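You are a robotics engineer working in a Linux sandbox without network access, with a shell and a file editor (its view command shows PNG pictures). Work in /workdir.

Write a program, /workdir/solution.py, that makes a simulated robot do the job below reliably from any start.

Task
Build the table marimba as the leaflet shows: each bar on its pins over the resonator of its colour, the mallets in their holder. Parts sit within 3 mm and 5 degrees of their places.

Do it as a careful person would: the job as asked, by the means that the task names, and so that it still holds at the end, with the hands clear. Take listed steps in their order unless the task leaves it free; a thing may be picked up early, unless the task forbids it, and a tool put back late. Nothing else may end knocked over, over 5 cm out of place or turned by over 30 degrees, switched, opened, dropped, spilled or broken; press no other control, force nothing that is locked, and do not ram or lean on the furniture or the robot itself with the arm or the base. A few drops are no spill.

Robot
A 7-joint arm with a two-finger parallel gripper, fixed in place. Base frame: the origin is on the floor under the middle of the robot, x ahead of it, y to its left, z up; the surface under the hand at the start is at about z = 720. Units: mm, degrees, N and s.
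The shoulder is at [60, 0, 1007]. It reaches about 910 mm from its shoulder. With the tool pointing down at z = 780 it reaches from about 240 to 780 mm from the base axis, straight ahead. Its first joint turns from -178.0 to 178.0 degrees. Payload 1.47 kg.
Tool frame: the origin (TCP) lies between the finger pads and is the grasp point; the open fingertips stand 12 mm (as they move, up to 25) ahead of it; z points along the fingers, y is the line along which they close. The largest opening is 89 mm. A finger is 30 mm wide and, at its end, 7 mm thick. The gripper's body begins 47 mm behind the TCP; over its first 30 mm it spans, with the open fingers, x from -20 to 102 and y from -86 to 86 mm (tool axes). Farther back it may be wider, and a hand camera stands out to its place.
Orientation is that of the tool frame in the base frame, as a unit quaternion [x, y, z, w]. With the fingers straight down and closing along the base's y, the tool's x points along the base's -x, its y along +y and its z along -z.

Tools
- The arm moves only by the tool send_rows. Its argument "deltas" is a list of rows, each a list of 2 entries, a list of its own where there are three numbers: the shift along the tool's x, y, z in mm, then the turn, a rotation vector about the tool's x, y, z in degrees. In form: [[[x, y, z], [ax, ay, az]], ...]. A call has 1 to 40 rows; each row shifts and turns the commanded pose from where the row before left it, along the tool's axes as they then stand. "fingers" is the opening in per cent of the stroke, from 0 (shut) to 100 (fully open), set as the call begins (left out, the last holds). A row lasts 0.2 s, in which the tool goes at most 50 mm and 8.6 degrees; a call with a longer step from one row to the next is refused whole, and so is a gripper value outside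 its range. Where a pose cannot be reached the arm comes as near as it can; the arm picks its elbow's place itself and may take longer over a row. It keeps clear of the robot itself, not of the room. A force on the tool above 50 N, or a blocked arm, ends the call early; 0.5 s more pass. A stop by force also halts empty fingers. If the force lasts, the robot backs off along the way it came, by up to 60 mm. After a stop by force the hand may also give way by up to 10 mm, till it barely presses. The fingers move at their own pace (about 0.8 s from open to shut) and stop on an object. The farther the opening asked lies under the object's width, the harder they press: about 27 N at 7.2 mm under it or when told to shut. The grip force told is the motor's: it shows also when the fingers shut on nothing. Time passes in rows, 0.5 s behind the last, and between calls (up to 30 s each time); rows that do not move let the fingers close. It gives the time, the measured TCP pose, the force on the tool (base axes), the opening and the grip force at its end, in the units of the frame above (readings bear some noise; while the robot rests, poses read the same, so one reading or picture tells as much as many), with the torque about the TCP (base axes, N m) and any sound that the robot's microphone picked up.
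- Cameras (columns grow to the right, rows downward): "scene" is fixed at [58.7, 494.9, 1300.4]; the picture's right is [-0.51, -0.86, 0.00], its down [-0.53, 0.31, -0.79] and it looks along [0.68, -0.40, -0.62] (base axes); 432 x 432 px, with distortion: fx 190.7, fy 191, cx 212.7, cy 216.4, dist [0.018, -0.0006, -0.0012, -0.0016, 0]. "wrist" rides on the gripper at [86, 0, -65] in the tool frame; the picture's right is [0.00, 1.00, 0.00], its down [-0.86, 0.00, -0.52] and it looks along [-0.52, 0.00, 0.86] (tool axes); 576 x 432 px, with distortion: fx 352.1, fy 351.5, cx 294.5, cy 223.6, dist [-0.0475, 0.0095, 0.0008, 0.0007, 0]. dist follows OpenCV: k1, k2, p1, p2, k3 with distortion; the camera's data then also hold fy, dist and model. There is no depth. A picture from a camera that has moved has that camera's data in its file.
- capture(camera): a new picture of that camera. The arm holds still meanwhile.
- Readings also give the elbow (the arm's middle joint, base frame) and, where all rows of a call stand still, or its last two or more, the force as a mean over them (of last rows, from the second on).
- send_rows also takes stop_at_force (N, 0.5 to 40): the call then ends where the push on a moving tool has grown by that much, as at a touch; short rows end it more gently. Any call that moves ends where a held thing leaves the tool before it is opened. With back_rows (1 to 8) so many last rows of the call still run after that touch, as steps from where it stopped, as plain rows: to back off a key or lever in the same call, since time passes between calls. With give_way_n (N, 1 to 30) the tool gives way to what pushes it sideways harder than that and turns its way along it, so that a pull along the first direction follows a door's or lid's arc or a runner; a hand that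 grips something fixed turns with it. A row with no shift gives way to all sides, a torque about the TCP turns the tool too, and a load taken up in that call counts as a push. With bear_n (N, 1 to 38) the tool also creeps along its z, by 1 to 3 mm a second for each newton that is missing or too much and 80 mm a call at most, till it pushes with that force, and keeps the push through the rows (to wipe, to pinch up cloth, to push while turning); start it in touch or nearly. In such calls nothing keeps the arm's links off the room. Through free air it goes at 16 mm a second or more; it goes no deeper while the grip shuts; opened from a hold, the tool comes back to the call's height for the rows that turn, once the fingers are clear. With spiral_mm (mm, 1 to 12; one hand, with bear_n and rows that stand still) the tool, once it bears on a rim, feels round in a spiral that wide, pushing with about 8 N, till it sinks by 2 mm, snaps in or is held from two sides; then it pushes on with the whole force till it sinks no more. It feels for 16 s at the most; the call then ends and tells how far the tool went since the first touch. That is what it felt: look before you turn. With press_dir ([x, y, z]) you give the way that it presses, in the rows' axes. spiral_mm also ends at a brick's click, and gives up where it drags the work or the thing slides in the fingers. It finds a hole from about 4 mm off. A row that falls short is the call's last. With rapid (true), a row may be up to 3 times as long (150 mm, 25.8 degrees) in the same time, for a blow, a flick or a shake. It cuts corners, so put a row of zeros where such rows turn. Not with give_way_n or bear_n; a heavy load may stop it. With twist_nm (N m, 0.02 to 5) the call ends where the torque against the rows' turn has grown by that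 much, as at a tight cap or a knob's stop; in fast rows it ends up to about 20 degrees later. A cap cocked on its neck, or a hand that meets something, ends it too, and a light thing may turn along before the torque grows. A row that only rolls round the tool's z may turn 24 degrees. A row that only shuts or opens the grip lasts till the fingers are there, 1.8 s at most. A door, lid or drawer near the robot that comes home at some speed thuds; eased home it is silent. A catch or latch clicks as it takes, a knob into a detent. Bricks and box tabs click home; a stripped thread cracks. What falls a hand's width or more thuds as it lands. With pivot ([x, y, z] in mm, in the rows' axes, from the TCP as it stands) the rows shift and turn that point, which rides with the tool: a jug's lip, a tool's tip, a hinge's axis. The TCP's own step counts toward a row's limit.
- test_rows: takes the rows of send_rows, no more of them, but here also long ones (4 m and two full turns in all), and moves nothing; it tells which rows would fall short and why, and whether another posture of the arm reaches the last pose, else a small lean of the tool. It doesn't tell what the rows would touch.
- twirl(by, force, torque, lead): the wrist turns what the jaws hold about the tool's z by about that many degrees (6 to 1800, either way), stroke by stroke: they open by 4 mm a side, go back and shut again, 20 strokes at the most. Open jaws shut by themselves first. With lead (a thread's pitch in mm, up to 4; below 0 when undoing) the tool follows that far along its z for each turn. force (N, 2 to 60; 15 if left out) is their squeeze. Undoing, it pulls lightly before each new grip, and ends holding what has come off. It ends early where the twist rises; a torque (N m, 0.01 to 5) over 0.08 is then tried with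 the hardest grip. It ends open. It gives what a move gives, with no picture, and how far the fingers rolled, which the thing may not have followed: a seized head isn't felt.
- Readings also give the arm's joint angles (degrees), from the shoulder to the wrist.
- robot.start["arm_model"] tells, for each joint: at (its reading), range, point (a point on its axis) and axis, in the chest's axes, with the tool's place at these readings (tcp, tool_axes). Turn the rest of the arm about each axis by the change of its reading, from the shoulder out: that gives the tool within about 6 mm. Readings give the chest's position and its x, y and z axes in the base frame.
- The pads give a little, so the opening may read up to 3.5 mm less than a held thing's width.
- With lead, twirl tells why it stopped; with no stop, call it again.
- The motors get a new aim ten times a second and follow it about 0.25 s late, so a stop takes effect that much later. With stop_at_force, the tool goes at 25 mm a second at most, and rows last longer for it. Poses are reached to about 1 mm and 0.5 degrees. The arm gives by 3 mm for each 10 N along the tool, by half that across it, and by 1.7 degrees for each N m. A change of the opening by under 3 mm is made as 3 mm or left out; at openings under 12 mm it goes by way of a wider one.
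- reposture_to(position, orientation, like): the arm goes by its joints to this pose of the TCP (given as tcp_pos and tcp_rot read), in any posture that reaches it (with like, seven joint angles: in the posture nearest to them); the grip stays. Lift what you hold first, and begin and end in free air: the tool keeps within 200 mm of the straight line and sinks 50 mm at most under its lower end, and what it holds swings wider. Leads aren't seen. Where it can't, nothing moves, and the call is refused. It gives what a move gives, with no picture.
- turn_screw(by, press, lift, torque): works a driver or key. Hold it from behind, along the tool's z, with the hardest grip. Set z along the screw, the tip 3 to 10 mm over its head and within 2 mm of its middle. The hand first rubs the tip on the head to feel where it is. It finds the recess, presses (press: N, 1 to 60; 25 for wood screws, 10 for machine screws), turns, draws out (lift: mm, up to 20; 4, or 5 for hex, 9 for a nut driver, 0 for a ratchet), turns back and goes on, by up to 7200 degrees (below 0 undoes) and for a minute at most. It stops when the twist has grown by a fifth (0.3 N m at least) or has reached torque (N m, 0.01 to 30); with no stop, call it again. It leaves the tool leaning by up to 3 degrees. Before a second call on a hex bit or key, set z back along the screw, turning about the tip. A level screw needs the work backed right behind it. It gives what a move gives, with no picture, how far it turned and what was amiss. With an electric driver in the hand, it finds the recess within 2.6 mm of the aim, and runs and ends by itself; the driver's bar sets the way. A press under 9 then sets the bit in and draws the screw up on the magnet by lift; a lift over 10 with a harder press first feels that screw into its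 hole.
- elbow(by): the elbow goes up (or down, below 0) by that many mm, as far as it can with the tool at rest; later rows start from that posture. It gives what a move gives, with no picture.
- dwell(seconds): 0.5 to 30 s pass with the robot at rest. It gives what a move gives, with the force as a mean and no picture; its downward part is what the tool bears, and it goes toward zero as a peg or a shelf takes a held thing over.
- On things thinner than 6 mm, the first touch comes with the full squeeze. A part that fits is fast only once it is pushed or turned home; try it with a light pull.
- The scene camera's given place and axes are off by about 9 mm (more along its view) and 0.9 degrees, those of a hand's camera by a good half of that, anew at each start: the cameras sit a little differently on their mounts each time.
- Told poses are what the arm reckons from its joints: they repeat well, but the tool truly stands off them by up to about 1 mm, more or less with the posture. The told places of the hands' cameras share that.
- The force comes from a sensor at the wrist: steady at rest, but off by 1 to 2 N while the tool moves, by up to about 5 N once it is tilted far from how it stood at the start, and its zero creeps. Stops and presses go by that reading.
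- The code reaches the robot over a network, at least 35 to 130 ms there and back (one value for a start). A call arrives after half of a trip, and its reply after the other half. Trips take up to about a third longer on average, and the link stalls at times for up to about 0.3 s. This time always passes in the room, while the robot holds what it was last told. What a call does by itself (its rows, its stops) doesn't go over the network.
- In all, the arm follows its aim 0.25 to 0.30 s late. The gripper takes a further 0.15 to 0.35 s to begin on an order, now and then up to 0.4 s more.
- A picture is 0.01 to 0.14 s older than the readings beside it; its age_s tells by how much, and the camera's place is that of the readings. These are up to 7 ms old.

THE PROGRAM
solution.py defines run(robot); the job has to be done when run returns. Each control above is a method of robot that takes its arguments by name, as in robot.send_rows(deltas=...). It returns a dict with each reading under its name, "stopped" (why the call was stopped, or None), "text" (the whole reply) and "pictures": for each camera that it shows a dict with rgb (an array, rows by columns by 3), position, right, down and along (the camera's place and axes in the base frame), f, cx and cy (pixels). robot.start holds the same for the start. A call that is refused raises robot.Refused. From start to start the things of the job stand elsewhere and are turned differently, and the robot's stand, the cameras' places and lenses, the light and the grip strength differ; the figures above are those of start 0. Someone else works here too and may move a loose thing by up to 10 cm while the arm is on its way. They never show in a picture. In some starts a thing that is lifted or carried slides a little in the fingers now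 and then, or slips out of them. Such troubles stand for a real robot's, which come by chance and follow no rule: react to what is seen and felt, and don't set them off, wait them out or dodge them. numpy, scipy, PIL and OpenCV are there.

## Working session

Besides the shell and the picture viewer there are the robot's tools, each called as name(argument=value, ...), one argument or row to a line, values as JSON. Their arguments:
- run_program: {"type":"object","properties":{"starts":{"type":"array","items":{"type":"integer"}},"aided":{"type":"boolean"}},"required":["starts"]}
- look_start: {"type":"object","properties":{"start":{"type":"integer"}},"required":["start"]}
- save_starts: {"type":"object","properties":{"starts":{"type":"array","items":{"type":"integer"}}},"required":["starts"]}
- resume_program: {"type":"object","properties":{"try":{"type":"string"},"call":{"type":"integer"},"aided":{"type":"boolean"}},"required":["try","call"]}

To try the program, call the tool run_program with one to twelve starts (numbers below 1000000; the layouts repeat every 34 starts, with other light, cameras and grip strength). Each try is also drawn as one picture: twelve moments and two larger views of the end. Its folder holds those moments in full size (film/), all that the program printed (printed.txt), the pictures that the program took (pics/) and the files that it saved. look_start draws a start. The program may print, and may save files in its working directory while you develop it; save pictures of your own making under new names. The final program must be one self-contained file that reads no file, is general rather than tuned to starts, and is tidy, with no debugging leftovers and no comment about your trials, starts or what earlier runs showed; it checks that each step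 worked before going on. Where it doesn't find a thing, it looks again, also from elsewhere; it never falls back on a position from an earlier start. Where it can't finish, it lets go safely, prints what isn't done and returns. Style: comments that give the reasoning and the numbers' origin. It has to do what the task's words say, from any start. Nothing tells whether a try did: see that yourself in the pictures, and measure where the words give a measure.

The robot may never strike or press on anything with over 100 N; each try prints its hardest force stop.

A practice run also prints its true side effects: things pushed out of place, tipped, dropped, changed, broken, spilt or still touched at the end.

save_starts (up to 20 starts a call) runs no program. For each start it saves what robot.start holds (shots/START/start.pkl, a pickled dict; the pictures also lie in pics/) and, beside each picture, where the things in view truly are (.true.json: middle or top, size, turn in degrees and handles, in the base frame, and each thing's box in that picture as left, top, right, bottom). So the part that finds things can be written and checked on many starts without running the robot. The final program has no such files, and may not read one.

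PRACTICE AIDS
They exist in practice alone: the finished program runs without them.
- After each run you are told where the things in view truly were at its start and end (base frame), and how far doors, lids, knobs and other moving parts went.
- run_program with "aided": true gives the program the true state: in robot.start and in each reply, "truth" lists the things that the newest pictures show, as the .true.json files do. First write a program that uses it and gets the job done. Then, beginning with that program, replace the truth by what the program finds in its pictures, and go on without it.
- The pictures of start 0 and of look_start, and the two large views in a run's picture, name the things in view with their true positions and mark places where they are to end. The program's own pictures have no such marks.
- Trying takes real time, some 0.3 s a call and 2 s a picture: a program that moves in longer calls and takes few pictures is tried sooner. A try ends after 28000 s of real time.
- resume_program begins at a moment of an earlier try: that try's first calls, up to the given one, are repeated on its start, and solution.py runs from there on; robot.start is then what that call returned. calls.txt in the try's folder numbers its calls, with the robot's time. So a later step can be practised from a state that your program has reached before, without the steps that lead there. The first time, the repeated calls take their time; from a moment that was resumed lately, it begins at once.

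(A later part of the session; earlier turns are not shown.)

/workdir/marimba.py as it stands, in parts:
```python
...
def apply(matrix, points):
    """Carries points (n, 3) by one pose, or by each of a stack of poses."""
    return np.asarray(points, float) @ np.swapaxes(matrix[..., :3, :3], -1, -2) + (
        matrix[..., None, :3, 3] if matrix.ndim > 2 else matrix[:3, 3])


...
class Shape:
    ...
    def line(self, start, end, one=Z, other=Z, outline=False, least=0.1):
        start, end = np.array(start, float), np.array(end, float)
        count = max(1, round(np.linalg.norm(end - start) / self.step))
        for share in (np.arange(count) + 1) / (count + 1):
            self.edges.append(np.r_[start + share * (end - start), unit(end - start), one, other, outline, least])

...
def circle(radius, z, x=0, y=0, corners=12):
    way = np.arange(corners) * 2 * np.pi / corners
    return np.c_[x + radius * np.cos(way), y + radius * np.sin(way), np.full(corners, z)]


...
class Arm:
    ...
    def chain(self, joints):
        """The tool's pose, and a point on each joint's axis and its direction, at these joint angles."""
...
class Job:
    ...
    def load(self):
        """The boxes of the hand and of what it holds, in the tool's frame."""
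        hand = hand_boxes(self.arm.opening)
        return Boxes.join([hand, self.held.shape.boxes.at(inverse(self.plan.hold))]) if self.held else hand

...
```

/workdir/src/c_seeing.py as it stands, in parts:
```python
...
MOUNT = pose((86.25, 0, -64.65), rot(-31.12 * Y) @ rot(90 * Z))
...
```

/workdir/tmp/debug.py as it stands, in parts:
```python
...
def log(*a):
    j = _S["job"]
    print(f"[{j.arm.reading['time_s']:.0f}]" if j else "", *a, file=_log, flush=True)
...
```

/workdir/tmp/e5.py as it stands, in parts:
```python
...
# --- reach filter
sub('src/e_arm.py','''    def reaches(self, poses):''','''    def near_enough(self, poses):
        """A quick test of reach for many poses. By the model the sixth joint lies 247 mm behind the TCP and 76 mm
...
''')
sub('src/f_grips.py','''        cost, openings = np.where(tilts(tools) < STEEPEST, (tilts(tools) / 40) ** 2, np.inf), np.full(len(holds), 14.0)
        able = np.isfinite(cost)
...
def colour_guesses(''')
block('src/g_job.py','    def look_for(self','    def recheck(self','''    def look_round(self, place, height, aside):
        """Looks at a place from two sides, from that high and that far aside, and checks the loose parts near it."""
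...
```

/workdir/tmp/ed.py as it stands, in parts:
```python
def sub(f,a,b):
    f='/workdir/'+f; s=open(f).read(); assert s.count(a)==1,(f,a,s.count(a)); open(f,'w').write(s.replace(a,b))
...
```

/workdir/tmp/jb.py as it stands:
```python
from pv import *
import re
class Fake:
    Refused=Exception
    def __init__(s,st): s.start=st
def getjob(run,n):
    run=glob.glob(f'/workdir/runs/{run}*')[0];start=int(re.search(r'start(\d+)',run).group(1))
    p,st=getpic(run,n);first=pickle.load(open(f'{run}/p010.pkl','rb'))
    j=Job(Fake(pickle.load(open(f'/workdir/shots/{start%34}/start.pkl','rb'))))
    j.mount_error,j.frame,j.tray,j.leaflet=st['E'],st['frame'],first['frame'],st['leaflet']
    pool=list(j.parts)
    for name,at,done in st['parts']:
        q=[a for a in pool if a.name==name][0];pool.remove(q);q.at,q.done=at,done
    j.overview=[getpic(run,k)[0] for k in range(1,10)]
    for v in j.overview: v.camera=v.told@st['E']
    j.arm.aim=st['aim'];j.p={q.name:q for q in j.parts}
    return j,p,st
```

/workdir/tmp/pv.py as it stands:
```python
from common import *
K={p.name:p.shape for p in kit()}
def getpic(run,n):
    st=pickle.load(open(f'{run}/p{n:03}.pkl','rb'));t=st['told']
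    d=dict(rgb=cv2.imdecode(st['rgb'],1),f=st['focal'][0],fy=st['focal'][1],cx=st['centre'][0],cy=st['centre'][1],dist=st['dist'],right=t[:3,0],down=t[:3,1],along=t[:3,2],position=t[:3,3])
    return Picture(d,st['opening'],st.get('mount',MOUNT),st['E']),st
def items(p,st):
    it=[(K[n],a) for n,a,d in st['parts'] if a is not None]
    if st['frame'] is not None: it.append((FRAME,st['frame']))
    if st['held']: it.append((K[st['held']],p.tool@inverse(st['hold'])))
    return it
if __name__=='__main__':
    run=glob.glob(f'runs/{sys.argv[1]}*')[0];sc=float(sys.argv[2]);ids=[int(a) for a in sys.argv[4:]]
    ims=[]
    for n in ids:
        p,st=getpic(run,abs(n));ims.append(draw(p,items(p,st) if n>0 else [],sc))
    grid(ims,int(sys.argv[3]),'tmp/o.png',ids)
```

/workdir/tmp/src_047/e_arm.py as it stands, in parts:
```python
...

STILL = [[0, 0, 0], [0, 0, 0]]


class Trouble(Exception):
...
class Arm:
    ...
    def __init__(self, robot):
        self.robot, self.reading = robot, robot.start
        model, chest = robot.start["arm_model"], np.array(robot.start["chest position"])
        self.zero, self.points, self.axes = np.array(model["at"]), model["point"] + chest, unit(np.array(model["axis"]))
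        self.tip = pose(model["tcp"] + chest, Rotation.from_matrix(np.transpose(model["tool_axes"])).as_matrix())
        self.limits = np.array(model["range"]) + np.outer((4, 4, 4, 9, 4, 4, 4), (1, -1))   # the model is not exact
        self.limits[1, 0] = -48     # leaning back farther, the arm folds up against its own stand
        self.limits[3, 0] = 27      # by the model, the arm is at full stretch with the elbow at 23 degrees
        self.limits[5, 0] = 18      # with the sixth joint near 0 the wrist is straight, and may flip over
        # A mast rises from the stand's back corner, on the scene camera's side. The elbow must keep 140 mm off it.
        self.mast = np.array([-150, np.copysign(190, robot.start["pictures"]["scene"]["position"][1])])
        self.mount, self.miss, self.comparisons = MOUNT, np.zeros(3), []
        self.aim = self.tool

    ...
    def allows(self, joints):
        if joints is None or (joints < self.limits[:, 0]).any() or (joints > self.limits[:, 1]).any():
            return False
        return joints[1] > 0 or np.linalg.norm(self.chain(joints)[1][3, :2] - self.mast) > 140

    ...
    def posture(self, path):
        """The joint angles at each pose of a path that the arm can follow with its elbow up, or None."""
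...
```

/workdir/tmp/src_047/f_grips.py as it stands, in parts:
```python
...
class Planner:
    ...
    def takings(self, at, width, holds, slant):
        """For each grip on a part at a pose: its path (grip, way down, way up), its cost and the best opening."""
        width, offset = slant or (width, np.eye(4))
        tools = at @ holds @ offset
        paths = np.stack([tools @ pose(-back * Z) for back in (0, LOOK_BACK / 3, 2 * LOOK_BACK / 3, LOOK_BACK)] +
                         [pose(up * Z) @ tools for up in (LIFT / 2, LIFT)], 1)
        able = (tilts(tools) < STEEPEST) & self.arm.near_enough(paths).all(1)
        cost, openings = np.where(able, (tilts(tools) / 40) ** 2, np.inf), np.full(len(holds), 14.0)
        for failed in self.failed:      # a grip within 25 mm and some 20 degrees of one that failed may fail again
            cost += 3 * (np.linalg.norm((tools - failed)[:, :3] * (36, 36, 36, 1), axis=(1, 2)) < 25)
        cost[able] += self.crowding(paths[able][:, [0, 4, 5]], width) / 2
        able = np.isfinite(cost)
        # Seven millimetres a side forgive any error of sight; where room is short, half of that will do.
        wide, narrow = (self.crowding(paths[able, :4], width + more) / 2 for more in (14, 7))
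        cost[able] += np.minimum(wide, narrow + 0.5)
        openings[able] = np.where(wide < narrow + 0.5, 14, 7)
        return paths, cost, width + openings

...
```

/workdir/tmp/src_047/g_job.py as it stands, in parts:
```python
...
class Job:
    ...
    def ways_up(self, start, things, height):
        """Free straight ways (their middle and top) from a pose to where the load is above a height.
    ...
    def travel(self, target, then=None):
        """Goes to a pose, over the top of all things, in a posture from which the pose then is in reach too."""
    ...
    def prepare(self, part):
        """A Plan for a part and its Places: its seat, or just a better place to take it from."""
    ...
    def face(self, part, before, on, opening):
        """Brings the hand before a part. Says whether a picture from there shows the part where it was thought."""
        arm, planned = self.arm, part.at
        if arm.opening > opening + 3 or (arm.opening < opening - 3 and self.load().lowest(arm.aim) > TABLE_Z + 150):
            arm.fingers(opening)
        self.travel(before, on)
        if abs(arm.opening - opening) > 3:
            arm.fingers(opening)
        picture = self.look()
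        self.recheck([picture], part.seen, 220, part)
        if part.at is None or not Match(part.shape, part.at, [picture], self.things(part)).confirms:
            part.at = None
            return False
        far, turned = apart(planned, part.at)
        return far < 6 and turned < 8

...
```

```bash
cd /workdir; export OMP_NUM_THREADS=1 OPENBLAS_NUM_THREADS=1; grep -n "PALM\b" -A8 src/b_shapes.py | head -50; cat > tmp/t1.py <<'E'
from jb import *
import glob,re
j,p,st=getjob('047_start147',62)
arm=j.arm
def info(q):
    q=np.array(q,float)
    tool,pts,axes=arm.chain(q)
    cam=apply(tool,MOUNT[:3,3])
    # distance of the camera and palm to the base column / upper arm
    def seg(p,a,b):
        t=np.clip((p-a)@(b-a)/((b-a)@(b-a)),0,1);return np.linalg.norm(p-a-t*(b-a))
    base=np.array([60,0,740.]);sh=arm.points[1]
    return f"{q} tcp {tool[:3,3].round()} z {tool[:3,2].round(2)} cam {cam.round()} elbow {pts[3].round()} wrist {pts[5].round()} dcam {seg(cam,base,sh):.0f} dw {seg(pts[5],base,sh):.0f}"
ref=set();ok=[]
for f in sorted(glob.glob('/workdir/runs/0[34]*/log.txt')):
    for l in open(f):
        m=re.search(r'swing 0 False None \[(.*?)\]',l)
        if m: ref.add((tuple(map(float,m.group(1).split())),f[14:26]))
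        m=re.search(r' q \[(.*?)\]',l) or re.search(r'swing \d True None \[.*?\] \[(.*?)\]',l)
        if m: ok.append(list(map(float,m.group(1).split())))
for q,f in sorted(ref): print(f,info(q))
ok=np.array(ok);print(len(ok))
for q in ok[np.argsort(-ok[:,3])][:25]: print('ok',info(q))
for q in ok[np.argsort(ok[:,1])][:15]: print('ok',info(q))
E
cd tmp; python t1.py
```

```text
257:PALM = Boxes.join([Boxes.of([(-30, 30, -57, 57, -90, -47), (-39, 39, -55, 55, -170, -90),
258-                             (-50, 50, -58, 58, -310, -170), (-62, -30, -19, 19, -128, -84)]),
259-                   Boxes.of([(-16, 16, -17, 17, -42, -8), (-78, -16, -8, 8, -37, -22)]).at(
260-                       pose((86.25, 0, -64.65), rot(-31.12 * Y)))])
261-
262-
263-def hand_boxes(opening):
264:    return Boxes.join([finger_boxes(opening), PALM])
265-
266-
036_start49/ [ -46.  -46.    0.  162.   59.   69. -145.] tcp [ 369.  -70. 1004.] z [ 0.65  0.48 -0.59] cam [ 329.  -34. 1097.] elbow [ -61.  125. 1248.] wrist [ 177. -120. 1168.] dcam 286 dw 232
036_start49/ [ -46.  -46.    0.  162.   60.   69. -145.] tcp [ 372.  -69. 1007.] z [ 0.66  0.48 -0.58] cam [ 330.  -35. 1100.] elbow [ -61.  125. 1248.] wrist [ 177. -120. 1168.] dcam 288 dw 232
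036_start49/ [ -45.  -44.    0.  164.   61.   66. -149.] tcp [371. -70. 983.] z [ 0.66  0.47 -0.59] cam [ 329.  -34. 1076.] elbow [ -57.  117. 1254.] wrist [ 180. -120. 1150.] dcam 280 dw 222
036_start49/ [ -43.  -44.   -2.  158.   55.   68. -144.] tcp [ 375.  -80. 1018.] z [ 0.63  0.47 -0.62] cam [ 334.  -41. 1110.] elbow [ -62.  112. 1254.] wrist [ 185. -128. 1186.] dcam 296 dw 253
037_start113 [-43. -43.  35. 126.  43.  95. 168.] tcp [ 374.  143. 1093.] z [ 0.03  0.35 -0.94] cam [ 287.  124. 1153.] elbow [ -43.  137. 1251.] wrist [ 294.   76. 1329.] dcam 297 dw 406
031_start45/ [-41. -47.  35. 127.  39.  98. 168.] tcp [ 346.  143. 1088.] z [-0.01  0.25 -0.97] cam [ 261.  127. 1152.] elbow [ -60.  144. 1238.] wrist [ 275.   96. 1332.] dcam 278 dw 401
033_start49/ [-41. -46.  35. 142.  48.  89. 157.] tcp [ 351.  131. 1011.] z [-0.01  0.42 -0.91] cam [ 265.  102. 1070.] elbow [ -57.  141. 1241.] wrist [ 283.   53. 1247.] dcam 238 dw 332
037_start108 [-39. -43.   0. 146.  15.  90.  49.] tcp [ 264.  -83. 1006.] z [-0.01  0.34 -0.94] cam [ 264. -186. 1038.] elbow [ -65.  102. 1257.] wrist [ 208. -119. 1255.] dcam 278 dw 313
037_start108 [-39. -42.   0. 154.  16.  81.  47.] tcp [265. -83. 954.] z [ 0.01  0.34 -0.94] cam [ 264. -187.  985.] elbow [ -62.   99. 1260.] wrist [ 207. -119. 1203.] dcam 276 dw 273
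037_start113 [-38. -38.  30. 126.  37.  88. 168.] tcp [ 397.  107. 1095.] z [ 0.08  0.32 -0.95] cam [ 305.   92. 1151.] elbow [ -38.  110. 1266.] wrist [ 302.   49. 1329.] dcam 299 dw 406
037_start113 [-37. -38.  30. 126.  37.  88. 167.] tcp [ 395.  113. 1095.] z [ 0.08  0.32 -0.95] cam [ 304.   95. 1150.] elbow [ -40.  108. 1266.] wrist [ 302.   53. 1329.] dcam 298 dw 406
033_start49/ [-36. -39.  30. 138.  42.  83. 155.] tcp [ 379.  110. 1028.] z [ 0.04  0.4  -0.92] cam [ 291.   78. 1081.] elbow [ -45.  109. 1263.] wrist [ 299.   36. 1262.] dcam 255 dw 351
037_start113 [-33. -41.  35. 139.  43.  80. 167.] tcp [ 373.  145. 1016.] z [ 0.03  0.34 -0.94] cam [ 285.  125. 1075.] elbow [ -58.  112. 1256.] wrist [ 292.   79. 1252.] dcam 266 dw 346
033_start49/ [-33. -41.  35. 149.  49.  76. 156.] tcp [356. 135. 960.] z [ 0.01  0.42 -0.91] cam [ 269.  105. 1017.] elbow [ -58.  112. 1256.] wrist [ 284.   57. 1195.] dcam 234 dw 298
038_start117 [-33. -36.  35. 147.  48.  73. 158.] tcp [372. 132. 958.] z [ 0.01  0.43 -0.9 ] cam [ 286.  105. 1016.] elbow [ -39.  100. 1269.] wrist [ 300.   52. 1192.] dcam 249 dw 308
031_start45/ [-32. -38.  28. 126.  31.  86. 169.] tcp [ 390.  105. 1097.] z [ 0.09  0.23 -0.97] cam [ 299.   90. 1152.] elbow [ -49.   97. 1266.] wrist [ 294.   61. 1333.] dcam 293 dw 406
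037_start113 [-31. -38.  33. 138.  40.  78. 166.] tcp [ 382.  136. 1017.] z [ 0.03  0.33 -0.94] cam [ 294.  114. 1075.] elbow [ -50.   99. 1265.] wrist [ 300.   72. 1253.] dcam 269 dw 351
031_start45/ [-30. -45.  35. 140.  39.  82. 169.] tcp [ 350.  146. 1015.] z [ 0.01  0.25 -0.97] cam [ 263.  129. 1076.] elbow [ -78.  114. 1245.] wrist [ 273.   97. 1256.] dcam 250 dw 342
036_start49/ [ -30.  -42.    0.  159.   43.   60. -122.] tcp [374. -43. 973.] z [ 0.43  0.43 -0.79] cam [ 363.   -1. 1072.] elbow [ -76.   78. 1260.] wrist [ 219.  -92. 1173.] dcam 310 dw 248
038_start118 [-29. -42.  18. 144.  15.  69.  65.] tcp [ 374.  -28. 1020.] z [ 0.14 -0.   -0.99] cam [ 373. -114. 1086.] elbow [ -71.   91. 1258.] wrist [ 267.   -3. 1254.] dcam 342 dw 322
033_start79/ [-28. -46.   0. 142.  24.  73. -62.] tcp [ 364.  -63. 1080.] z [ 0.36  0.25 -0.9 ] cam [ 409.  -42. 1176.] elbow [ -94.   82. 1248.] wrist [ 214.  -82. 1290.] dcam 390 dw 332
033_start79/ [-28. -44.   0. 140.  23.  72. -63.] tcp [ 373.  -73. 1087.] z [ 0.36  0.23 -0.9 ] cam [ 417.  -49. 1182.] elbow [ -86.   78. 1254.] wrist [ 222.  -86. 1295.] dcam 400 dw 342
030_start61/ [-28. -43.   0. 145.  29.  82. -92.] tcp [ 338.  -19. 1039.] z [ 0.19  0.44 -0.88] cam [ 366.   16. 1137.] elbow [ -82.   76. 1257.] wrist [ 228.  -89. 1262.] dcam 333 dw 318
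047_start147 [-28. -36.  35. 147.  44.  69. 165.] tcp [372. 140. 955.] z [ 0.01  0.35 -0.93] cam [ 284.  119. 1015.] elbow [ -47.   91. 1269.] wrist [ 295.   73. 1192.] dcam 254 dw 308
047_start137 [-27. -47.   0. 142.  24.  73. -62.] tcp [ 364.  -57. 1085.] z [ 0.37  0.25 -0.9 ] cam [ 407.  -35. 1182.] elbow [ -99.   81. 1245.] wrist [ 211.  -77. 1293.] dcam 390 dw 332
033_start79/ [-27. -46.   0. 149.  25.  66. -64.] tcp [ 367.  -64. 1037.] z [ 0.36  0.25 -0.9 ] cam [ 412.  -43. 1133.] elbow [ -95.   79. 1248.] wrist [ 218.  -80. 1247.] dcam 376 dw 298
033_start49/ [-27. -45.   0. 142.  24.  73. -62.] tcp [ 366.  -58. 1075.] z [ 0.34  0.26 -0.9 ] cam [ 412.  -37. 1170.] elbow [ -91.   77. 1251.] wrist [ 220.  -81. 1286.] dcam 390 dw 332
033_start49/ [-27. -43.   0. 140.  23.  72. -62.] tcp [ 375.  -68. 1081.] z [ 0.35  0.24 -0.91] cam [ 421.  -45. 1176.] elbow [ -84.   73. 1257.] wrist [ 228.  -85. 1292.] dcam 401 dw 342
047_start137 [-27. -42.   0. 139.  22.  71. -62.] tcp [ 381.  -76. 1084.] z [ 0.35  0.22 -0.91] cam [ 426.  -51. 1179.] elbow [ -80.   71. 1260.] wrist [ 232.  -87. 1295.] dcam 407 dw 346
037_start113 [-27. -36.  35. 147.  43.  68. 167.] tcp [372. 140. 955.] z [ 0.02  0.34 -0.94] cam [ 285.  122. 1015.] elbow [ -49.   89. 1269.] wrist [ 294.   77. 1192.] dcam 256 dw 308
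047_start137 [-26. -47.   0. 150.  25.  66. -64.] tcp [ 364.  -57. 1034.] z [ 0.36  0.25 -0.9 ] cam [ 409.  -35. 1129.] elbow [-100.   78. 1245.] wrist [ 215.  -76. 1244.] dcam 371 dw 293
037_start113 [-26. -46.   0. 142.  24.  72. -61.] tcp [ 369.  -55. 1082.] z [ 0.36  0.25 -0.9 ] cam [ 413.  -34. 1178.] elbow [ -97.   76. 1248.] wrist [ 217.  -76. 1290.] dcam 394 dw 332
037_start103 [-26. -46.   0. 142.  24.  72. -60.] tcp [ 369.  -55. 1082.] z [ 0.36  0.25 -0.9 ] cam [ 414.  -35. 1178.] elbow [ -97.   76. 1248.] wrist [ 217.  -76. 1290.] dcam 394 dw 332
033_start49/ [-26. -46.   0. 149.  25.  66. -64.] tcp [ 368.  -59. 1037.] z [ 0.36  0.25 -0.9 ] cam [ 413.  -37. 1133.] elbow [ -97.   76. 1248.] wrist [ 219.  -78. 1247.] dcam 376 dw 298
034_start49/ [-26. -45.   0. 140.  24.  73. -60.] tcp [ 372.  -56. 1091.] z [ 0.36  0.26 -0.9 ] cam [ 417.  -35. 1187.] elbow [ -93.   75. 1251.] wrist [ 220.  -78. 1299.] dcam 401 dw 342
031_start45/ [-26. -45.   0. 140.  24.  74. -60.] tcp [ 369.  -53. 1089.] z [ 0.35  0.26 -0.9 ] cam [ 415.  -33. 1185.] elbow [ -93.   75. 1251.] wrist [ 220.  -78. 1299.] dcam 398 dw 342
047_start137 [-26. -45.  -0. 146.  23.  67. -64.] tcp [ 372.  -66. 1052.] z [ 0.36  0.23 -0.91] cam [ 416.  -41. 1147.] elbow [ -93.   75. 1251.] wrist [ 223.  -79. 1262.] dcam 385 dw 313
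037_start103 [-26. -44.   0. 140.  23.  71. -61.] tcp [ 378.  -64. 1089.] z [ 0.37  0.23 -0.9 ] cam [ 422.  -41. 1184.] elbow [ -89.   73. 1254.] wrist [ 225.  -80. 1295.] dcam 405 dw 342
037_start113 [-26. -44.   0. 140.  23.  72. -61.] tcp [ 375.  -62. 1087.] z [ 0.36  0.24 -0.9 ] cam [ 420.  -39. 1182.] elbow [ -89.   73. 1254.] wrist [ 225.  -80. 1295.] dcam 402 dw 342
033_start79/ [-26. -44.  -0. 146.  24.  67. -65.] tcp [ 374.  -64. 1048.] z [ 0.35  0.25 -0.9 ] cam [ 418.  -39. 1143.] elbow [ -89.   73. 1254.] wrist [ 227.  -81. 1259.] dcam 385 dw 313
034_start49/ [-26. -43.   0. 139.  23.  72. -61.] tcp [ 379.  -64. 1089.] z [ 0.36  0.24 -0.9 ] cam [ 424.  -41. 1185.] elbow [ -85.   71. 1257.] wrist [ 228.  -82. 1298.] dcam 407 dw 346
033_start49/ [-26. -43.  -0. 145.  24.  67. -65.] tcp [ 378.  -66. 1051.] z [ 0.35  0.25 -0.9 ] cam [ 422.  -41. 1146.] elbow [ -85.   71. 1257.] wrist [ 231.  -83. 1262.] dcam 390 dw 318
031_start45/ [-26. -38.  31. 137.  34.  77. 166.] tcp [ 377.  134. 1024.] z [ 0.04  0.25 -0.97] cam [ 289.  110. 1082.] elbow [ -58.   88. 1266.] wrist [ 293.   83. 1263.] dcam 265 dw 356
034_start49/ [-25. -46.   0. 149.  25.  65. -63.] tcp [ 372.  -56. 1039.] z [ 0.37  0.25 -0.9 ] cam [ 416.  -35. 1135.] elbow [ -98.   74. 1248.] wrist [ 220.  -75. 1247.] dcam 380 dw 298
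031_start45/ [-25. -46.   0. 150.  25.  65. -63.] tcp [ 369.  -55. 1030.] z [ 0.35  0.26 -0.9 ] cam [ 414.  -34. 1126.] elbow [ -98.   74. 1248.] wrist [ 220.  -75. 1241.] dcam 375 dw 293
037_start103 [-25. -46.   0. 150.  25.  65. -62.] tcp [ 369.  -55. 1030.] z [ 0.35  0.26 -0.9 ] cam [ 415.  -35. 1126.] elbow [ -98.   74. 1248.] wrist [ 220.  -75. 1241.] dcam 376 dw 293
037_start113 [-25. -46.   0. 150.  25.  66. -63.] tcp [ 366.  -52. 1028.] z [ 0.34  0.27 -0.9 ] cam [ 412.  -32. 1124.] elbow [ -98.   74. 1248.] wrist [ 220.  -75. 1241.] dcam 372 dw 293
034_start49/ [-25. -44.  -0. 146.  23.  66. -64.] tcp [ 377.  -64. 1048.] z [ 0.35  0.23 -0.91] cam [ 421.  -38. 1143.] elbow [ -90.   70. 1254.] wrist [ 228.  -78. 1259.] dcam 387 dw 313
037_start113 [-25. -44.  -0. 146.  23.  66. -64.] tcp [ 377.  -64. 1048.] z [ 0.35  0.23 -0.91] cam [ 421.  -38. 1143.] elbow [ -90.   70. 1254.] wrist [ 228.  -78. 1259.] dcam 387 dw 313
037_start103 [-25. -44.   0. 146.  23.  66. -63.] tcp [ 377.  -64. 1048.] z [ 0.35  0.23 -0.91] cam [ 422.  -39. 1143.] elbow [ -90.   70. 1254.] wrist [ 228.  -78. 1259.] dcam 388 dw 313
031_start45/ [-25. -44.   0. 146.  24.  66. -64.] tcp [ 379.  -61. 1050.] z [ 0.36  0.24 -0.9 ] cam [ 422.  -37. 1145.] elbow [ -90.   70. 1254.] wrist [ 228.  -78. 1259.] dcam 389 dw 313
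031_start45/ [-23. -40.  35. 148.  39.  70. 170.] tcp [349. 146. 956.] z [-0.    0.25 -0.97] cam [ 263.  129. 1019.] elbow [ -71.   88. 1259.] wrist [ 275.   96. 1198.] dcam 241 dw 303
033_start91/ [42. 62. -1. 29.  7. 73. 85.] tcp [618. 528. 955.] z [ 0.14  0.26 -0.96] cam [ 672.  452. 1009.] elbow [ 271.  189. 1098.] wrist [ 528.  418. 1170.] dcam 760 dw 648
6993
ok [ 59. -40. -37. 172. -65.  57. -15.] tcp [319.  41. 833.] z [ 0.31 -0.35 -0.89] cam [307. 144. 862.] elbow [   7. -150. 1258.] wrist [ 219.   57. 1071.] dcam 286 dw 180
ok [  67.  -25.  -46.  171. -128.   27.  -33.] tcp [346. 153. 816.] z [ 0.65  0.14 -0.74] cam [239. 159. 809.] elbow [  59.  -98. 1288.] wrist [ 231.   67. 1030.] dcam 239 dw 186
ok [-26. -27.  -4. 170.  42.  33.  29.] tcp [338. -97. 836.] z [ 0.35  0.25 -0.9 ] cam [ 314. -196.  871.] elbow [ -19.   35. 1292.] wrist [ 217.  -91. 1065.] dcam 321 dw 191
ok [-15. -27.  -3. 169.  39.  37.  38.] tcp [346. -29. 838.] z [ 0.24  0.34 -0.91] cam [ 339. -132.  868.] elbow [ -24.   20. 1292.] wrist [ 237.  -58. 1070.] dcam 308 dw 196
ok [  4. -31.  -2. 169.  -2.  42. -86.] tcp [317.  10. 836.] z [ 0.   -0.01 -1.  ] cam [317.  96. 900.] elbow [ -45.   -9. 1285.] wrist [ 241.    6. 1082.] dcam 274 dw 196
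ok [ 12. -31.   1. 169. -13.  45. 113.] tcp [306.  27. 834.] z [-0.   -0.17 -0.99] cam [305. -47. 913.] elbow [ -44.  -21. 1285.] wrist [ 236.   41. 1082.] dcam 250 dw 196
ok [ 18. -26.   1. 168. -31.  42. -35.] tcp [326.  30. 830.] z [ 0.12 -0.33 -0.94] cam [338. 132. 864.] elbow [ -17.  -24. 1293.] wrist [ 240.   62. 1071.] dcam 308 dw 201
ok [ 12. -28.   1. 168. -13.  44. -67.] tcp [309.  29. 828.] z [-0.02 -0.17 -0.98] cam [311. 125. 877.] elbow [ -29.  -18. 1290.] wrist [ 244.   43. 1078.] dcam 280 dw 201
ok [ 12. -29.   1. 168. -13.  44. -68.] tcp [312.  29. 833.] z [-0.   -0.17 -0.99] cam [312. 125. 882.] elbow [ -34.  -19. 1289.] wrist [ 242.   42. 1081.] dcam 281 dw 201
ok [ 63. -38. -36. 168. -47.  63. -25.] tcp [285.  53. 835.] z [ 0.09 -0.35 -0.93] cam [283. 157. 865.] elbow [  21. -145. 1264.] wrist [ 230.   74. 1086.] dcam 272 dw 201
ok [ 16. -25.   2. 168. -40.  38. -36.] tcp [346.  27. 834.] z [ 0.22 -0.36 -0.91] cam [341. 131. 863.] elbow [ -14.  -19. 1295.] wrist [ 242.   60. 1068.] dcam 310 dw 201
ok [ 15. -30.  -1. 168. -14.  45. -65.] tcp [311.  34. 836.] z [ 0.   -0.17 -0.99] cam [311. 130. 885.] elbow [ -37.  -27. 1287.] wrist [ 240.   45. 1084.] dcam 283 dw 201
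ok [ 61. -37. -34. 168. -46.  62. 154.] tcp [286.  53. 835.] z [ 0.09 -0.35 -0.93] cam [278.  -5. 925.] elbow [  17. -138. 1267.] wrist [ 229.   75. 1086.] dcam 218 dw 201
ok [-20. -28.   0. 167.  14.  45.  61.] tcp [308. -59. 834.] z [ 0.01  0.18 -0.98] cam [ 306. -156.  882.] elbow [ -26.   31. 1290.] wrist [ 241.  -66. 1083.] dcam 291 dw 206
ok [-34. -28.  -2. 167.  19.  54.  42.] tcp [267. -83. 831.] z [ 0.01  0.34 -0.94] cam [ 266. -186.  863.] elbow [ -17.   49. 1290.] wrist [ 215. -113. 1083.] dcam 278 dw 206
ok [-67. -39.  39. 167.  48.  65.  24.] tcp [286. -58. 837.] z [ 0.08  0.34 -0.94] cam [ 283. -161.  868.] elbow [  31.  153. 1260.] wrist [ 233.  -77. 1089.] dcam 275 dw 206
ok [-34. -28.  -2. 167.  19.  54.  42.] tcp [267. -83. 831.] z [ 0.01  0.34 -0.94] cam [ 266. -186.  863.] elbow [ -17.   49. 1290.] wrist [ 215. -113. 1083.] dcam 278 dw 206
ok [-20. -28.   0. 167.  14.  45.  61.] tcp [308. -59. 834.] z [ 0.01  0.18 -0.98] cam [ 306. -156.  882.] elbow [ -26.   31. 1290.] wrist [ 241.  -66. 1083.] dcam 291 dw 206
ok [ 14. -28.   1. 167. -14.  44. -66.] tcp [317.  37. 835.] z [ 0.01 -0.18 -0.98] cam [314. 134. 883.] elbow [ -29.  -21. 1290.] wrist [ 245.   50. 1083.] dcam 287 dw 206
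ok [ 23. -28.  14. 167. -12.  53. -47.] tcp [266.  82. 830.] z [-0.01 -0.34 -0.94] cam [266. 186. 861.] elbow [ -30.  -25. 1290.] wrist [ 212.  119. 1080.] dcam 277 dw 206
ok [ 38. -26.   0. 166. -19.  55. -39.] tcp [261.  91. 828.] z [-0.01 -0.35 -0.94] cam [261. 195. 859.] elbow [  -4.  -50. 1293.] wrist [ 216.  122. 1081.] dcam 280 dw 212
ok [ 23. -26.   1. 166. -12.  45. -57.] tcp [303.  79. 830.] z [-0.01 -0.17 -0.99] cam [304. 175. 879.] elbow [ -15.  -31. 1293.] wrist [ 241.   81. 1081.] dcam 300 dw 212
ok [-20. -26.   1. 166.  14.  45.  61.] tcp [310. -57. 830.] z [-0.01  0.18 -0.98] cam [ 310. -153.  879.] elbow [ -16.   29. 1293.] wrist [ 248.  -64. 1081.] dcam 294 dw 212
ok [-21. -28.   0. 166.  13.  46.  60.] tcp [310. -66. 838.] z [ 0.01  0.17 -0.99] cam [ 309. -162.  887.] elbow [ -25.   33. 1290.] wrist [ 243.  -70. 1088.] dcam 297 dw 212
ok [ -24.  -48.  -18.  166.   50.   54. -140.] tcp [369. -70. 986.] z [ 0.66  0.47 -0.58] cam [ 328.  -34. 1079.] elbow [-115.   60. 1240.] wrist [ 170. -120. 1142.] dcam 279 dw 212
ok [ 21. -48.  -0. 151. -24.  64.  58.] tcp [ 369.   37. 1033.] z [ 0.36 -0.25 -0.9 ] cam [ 415.   17. 1129.] elbow [-110.  -65. 1242.] wrist [ 217.   60. 1240.] dcam 375 dw 288
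ok [ 21. -48.  -0. 151. -24.  64.  58.] tcp [ 369.   37. 1033.] z [ 0.36 -0.25 -0.9 ] cam [ 415.   17. 1129.] elbow [-110.  -65. 1242.] wrist [ 217.   60. 1240.] dcam 375 dw 288
ok [ 21. -48.  -0. 151. -24.  64.  58.] tcp [ 369.   37. 1033.] z [ 0.36 -0.25 -0.9 ] cam [ 415.   17. 1129.] elbow [-110.  -65. 1242.] wrist [ 217.   60. 1240.] dcam 375 dw 288
ok [ 21. -48.  -0. 151. -25.  64.  58.] tcp [ 371.   34. 1034.] z [ 0.36 -0.27 -0.89] cam [ 416.   16. 1131.] elbow [-110.  -65. 1242.] wrist [ 217.   60. 1240.] dcam 377 dw 288
ok [ -24.  -48.  -18.  166.   50.   54. -141.] tcp [369. -70. 986.] z [ 0.66  0.47 -0.58] cam [ 327.  -33. 1078.] elbow [-115.   60. 1240.] wrist [ 170. -120. 1142.] dcam 278 dw 212
ok [ -24.  -48.  -18.  166.   50.   54. -140.] tcp [369. -70. 986.] z [ 0.66  0.47 -0.58] cam [ 328.  -34. 1079.] elbow [-115.   60. 1240.] wrist [ 170. -120. 1142.] dcam 279 dw 212
ok [ 19. -47.   0. 147. -18.  70.  48.] tcp [ 357.   35. 1042.] z [ 0.27 -0.22 -0.94] cam [ 414.   17. 1131.] elbow [-109.  -58. 1245.] wrist [ 223.   56. 1262.] dcam 376 dw 308
ok [ 19. -47.  -0. 147. -18.  70.  47.] tcp [ 357.   35. 1042.] z [ 0.27 -0.22 -0.94] cam [ 415.   18. 1131.] elbow [-109.  -58. 1245.] wrist [ 223.   56. 1262.] dcam 376 dw 308
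ok [ 19. -47.  -0. 147. -18.  70.  47.] tcp [ 357.   35. 1042.] z [ 0.27 -0.22 -0.94] cam [ 415.   18. 1131.] elbow [-109.  -58. 1245.] wrist [ 223.   56. 1262.] dcam 376 dw 308
ok [ 21. -47.  -1. 150. -25.  64.  58.] tcp [ 375.   31. 1036.] z [ 0.36 -0.26 -0.9 ] cam [ 420.   11. 1132.] elbow [-106.  -65. 1245.] wrist [ 223.   57. 1244.] dcam 381 dw 293
ok [ 18. -47.  -0. 147. -18.  70.  47.] tcp [ 357.   30. 1042.] z [ 0.26 -0.22 -0.94] cam [ 415.   12. 1131.] elbow [-110.  -55. 1245.] wrist [ 224.   53. 1262.] dcam 376 dw 308
ok [ 19. -47.  -0. 147. -18.  70.  47.] tcp [ 357.   35. 1042.] z [ 0.27 -0.22 -0.94] cam [ 415.   18. 1131.] elbow [-109.  -58. 1245.] wrist [ 223.   56. 1262.] dcam 376 dw 308
ok [-20. -47.   2. 149.  30.  79. -84.] tcp [ 334.   28. 1029.] z [ 0.16  0.44 -0.88] cam [ 365.   65. 1125.] elbow [-107.   63. 1245.] wrist [ 226.  -49. 1250.] dcam 333 dw 298
ok [ 21. -46.   0. 150. -24.  64.  59.] tcp [ 374.   38. 1031.] z [ 0.34 -0.26 -0.9 ] cam [ 420.   17. 1126.] elbow [-103.  -62. 1248.] wrist [ 225.   63. 1241.] dcam 379 dw 293
ok [  3. -46.   0. 152.  -2.  48.   4.] tcp [ 413.   14. 1040.] z [ 0.44 -0.   -0.9 ] cam [ 462.   14. 1136.] elbow [-114.   -9. 1248.] wrist [ 236.    9. 1228.] dcam 422 dw 283
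```

```bash
cd /workdir; export OMP_NUM_THREADS=1 OPENBLAS_NUM_THREADS=1; cat > tmp/t1.py <<'E'
from jb import *
import glob,re,json
j,p,st=getjob('047_start147',62)
arm=j.arm
import matplotlib
E
cat > tmp/t1.py <<'E'
from jb import *
import glob,re,json
j,p,st=getjob('047_start147',62)
arm=j.arm
rows=[]
for d in sorted(glob.glob('/workdir/runs/0[34]*')):
    f=d+'/log.txt'
    if not os.path.exists(f): continue
    js=sorted(glob.glob(d+'/pics/*scene*.json'))
    pos=json.load(open(js[0]))['position'] if js else None
    n=int(re.search(r'start(\d+)',d).group(1))
    if pos is None:
        pos=pickle.load(open(f'/workdir/shots/{n%34}/start.pkl','rb'))['pictures']['scene']['position']
    for l in open(f):
        m=re.search(r'swing 0 False None \[(.*?)\]',l);ok=False
        if not m:
            m=re.search(r' q \[(.*?)\]',l) or re.search(r'swing \d True None \[.*?\] \[(.*?)\]',l);ok=True
        if m:
            q=np.array(list(map(float,m.group(1).split())))
            if q[1]<-10: rows.append((n,ok,pos,q,arm.chain(q)[1][3]))
print(set((r[0],r[0]%34,tuple(np.round(r[2]))) for r in rows if not r[1]))
img=np.full((900,1600,3),255,np.uint8)
for n,ok,pos,q,e in sorted(rows,key=lambda r:not r[1]):
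    side=0 if pos[1]>0 else 800
    c=(int(side+400-e[1]*2),int(300-e[0]*2))
    cv2.circle(img,c,3 if ok else 4,(0,160,0) if ok else (255,0,0),-1 if not ok else 1)
for side,s in ((0,1),(800,-1)):
    cv2.circle(img,(side+400-s*380,600),280,(0,0,255),1)
    cv2.line(img,(side,300),(side+800,300),(200,200,200));cv2.line(img,(side+400,0),(side+400,900),(200,200,200))
cv2.imwrite('o.png',img[...,::-1])
E
cd tmp; sed -i 's/^import glob,re,json/import glob,re,json,os/' t1.py; python t1.py; ls ../runs/047_start137/pics | head -5
```

```text
{(113, 11, (np.float64(57.0), np.float64(495.0), np.float64(1467.0))), (79, 11, (np.float64(57.0), np.float64(494.0), np.float64(1307.0))), (49, 15, (np.float64(58.0), np.float64(495.0), np.float64(1467.0))), (108, 6, (np.float64(56.0), np.float64(494.0), np.float64(1307.0))), (49, 15, (np.float64(57.0), np.float64(644.0), np.float64(1467.0))), (118, 16, (np.float64(54.0), np.float64(641.0), np.float64(1299.0))), (117, 15, (np.float64(57.0), np.float64(495.0), np.float64(1466.0))), (103, 1, (np.float64(57.0), np.float64(495.0), np.float64(1458.0))), (137, 1, (np.float64(56.0), np.float64(-493.0), np.float64(1459.0))), (45, 11, (np.float64(57.0), np.float64(493.0), np.float64(1307.0))), (61, 27, (np.float64(57.0), np.float64(494.0), np.float64(1307.0))), (147, 11, (np.float64(56.0), np.float64(494.0), np.float64(1466.0)))}
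000_scene.json
000_scene.png
000_wrist.json
000_wrist.png
002_wrist.json
```

View /workdir/tmp/o.png

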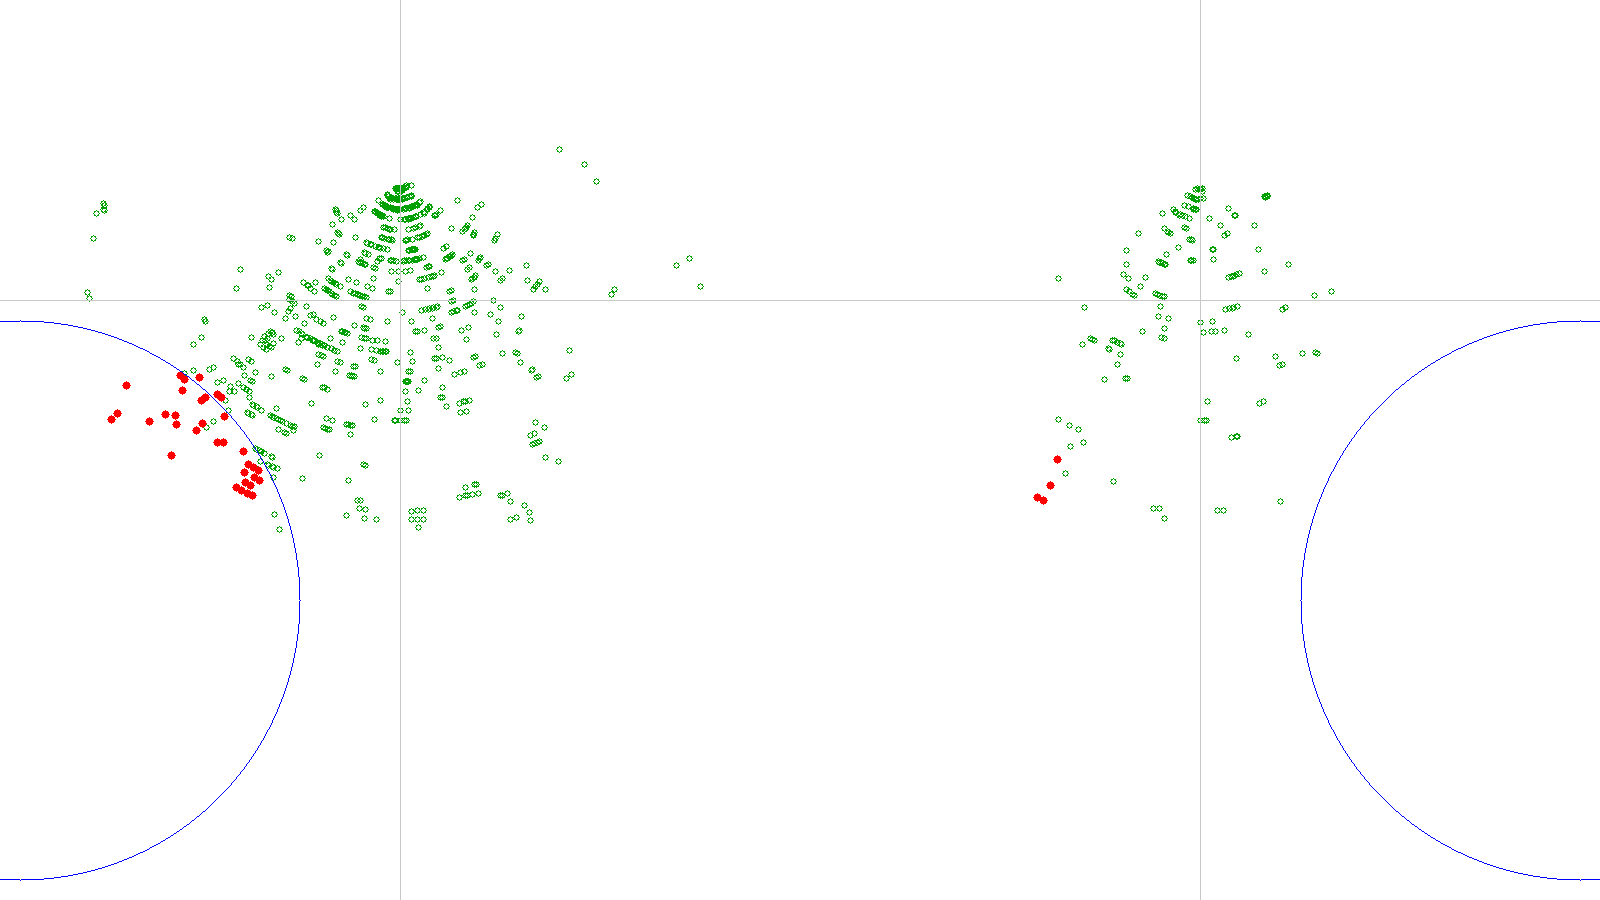

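```bash
cd /workdir/tmp; export OMP_NUM_THREADS=1 OPENBLAS_NUM_THREADS=1; cat > e1.py <<'E'
from ed import *
sub('src/e_arm.py','''        # A mast rises from the stand's back corner, on the scene camera's side. The elbow must keep 140 mm off it.
        self.mast = np.array([-150, np.copysign(190, robot.start["pictures"]["scene"]["position"][1])])
''','')
sub('src/e_arm.py','''STILL = [[0, 0, 0], [0, 0, 0]]
''','''STILL = [[0, 0, 0], [0, 0, 0]]
MAST = np.array((-150, 190))        # at the stand's back left corner: the robot keeps its elbow 148 mm off it
''')
sub('src/e_arm.py','self.mast) > 140','MAST) > 148')
sub('src/f_grips.py','''        for failed in self.failed:      # a grip within 25 mm and some 20 degrees of one that failed may fail again
            cost += 3 * (np.linalg.norm((tools - failed)[:, :3] * (36, 36, 36, 1), axis=(1, 2)) < 25)
''','''        # A grip within 25 mm and some 20 degrees of one that failed may fail again; after four times it is ruled out.
        failures = sum(np.linalg.norm((tools - failed)[:, :3] * (36, 36, 36, 1), axis=(1, 2)) < 25
                       for failed in self.failed)
        cost += np.where(failures < 4, 3 * failures, np.inf)
''')
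sub('src/g_job.py','''        self.travel(before, on)
''','''        try:
            self.travel(before, on)
        except Trouble:
            part.failed += 3 * [on]         # a way that is barred once will hardly be free the next time
            raise
''')
E
python e1.py; cd ..; ./mk.sh; cd tmp; cat > t1.py <<'E'
from jb import *
j,p,st=getjob('047_start147',62)
arm=j.arm
part=j.p['yellow bar']
for k in range(4):
    plan,places=j.prepare(part)
    if plan is None: print('no plan');break
    things=j.things()
    ahead=[plan.path[3],plan.path[0]]
    for h in (925,980,1060):
        for way in j.ways_up(plan.path[3],things,h):
            q=arm.posture(ahead[::-1]+way)
            print(h,way[-1][:3,3].round(),None if q is None else q[[0,-1]].round().tolist())
    part.failed+=4*[plan.path[0]]
E
python t1.py; cat log.txt
```

```text
925 [371. 141. 955.] None
925 [371. 141. 955.] None
925 [325. 124. 955.] None
925 [371. 141. 955.] [[25.0, 3.0, 0.0, 155.0, 59.0, 22.0, 151.0], [16.0, -46.0, 0.0, 168.0, 42.0, 34.0, 163.0]]
925 [278. 106. 955.] None
925 [325. 124. 955.] None
925 [222.  84. 955.] None
925 [428. 163. 955.] None
980 [ 371.  141. 1010.] None
980 [ 371.  141. 1010.] None
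980 [ 325.  124. 1010.] None
980 [ 371.  141. 1010.] None
980 [ 278.  106. 1010.] None
980 [ 325.  124. 1010.] None
980 [ 222.   84. 1010.] None
980 [ 428.  163. 1010.] None
1060 [ 371.  141. 1090.] None
1060 [ 371.  141. 1090.] None
1060 [ 325.  124. 1090.] None
1060 [ 371.  141. 1090.] None
1060 [ 278.  106. 1090.] None
1060 [ 325.  124. 1090.] None
1060 [ 222.   84. 1090.] None
1060 [ 428.  163. 1090.] None
no plancat: log.txt: No such file or directory
```

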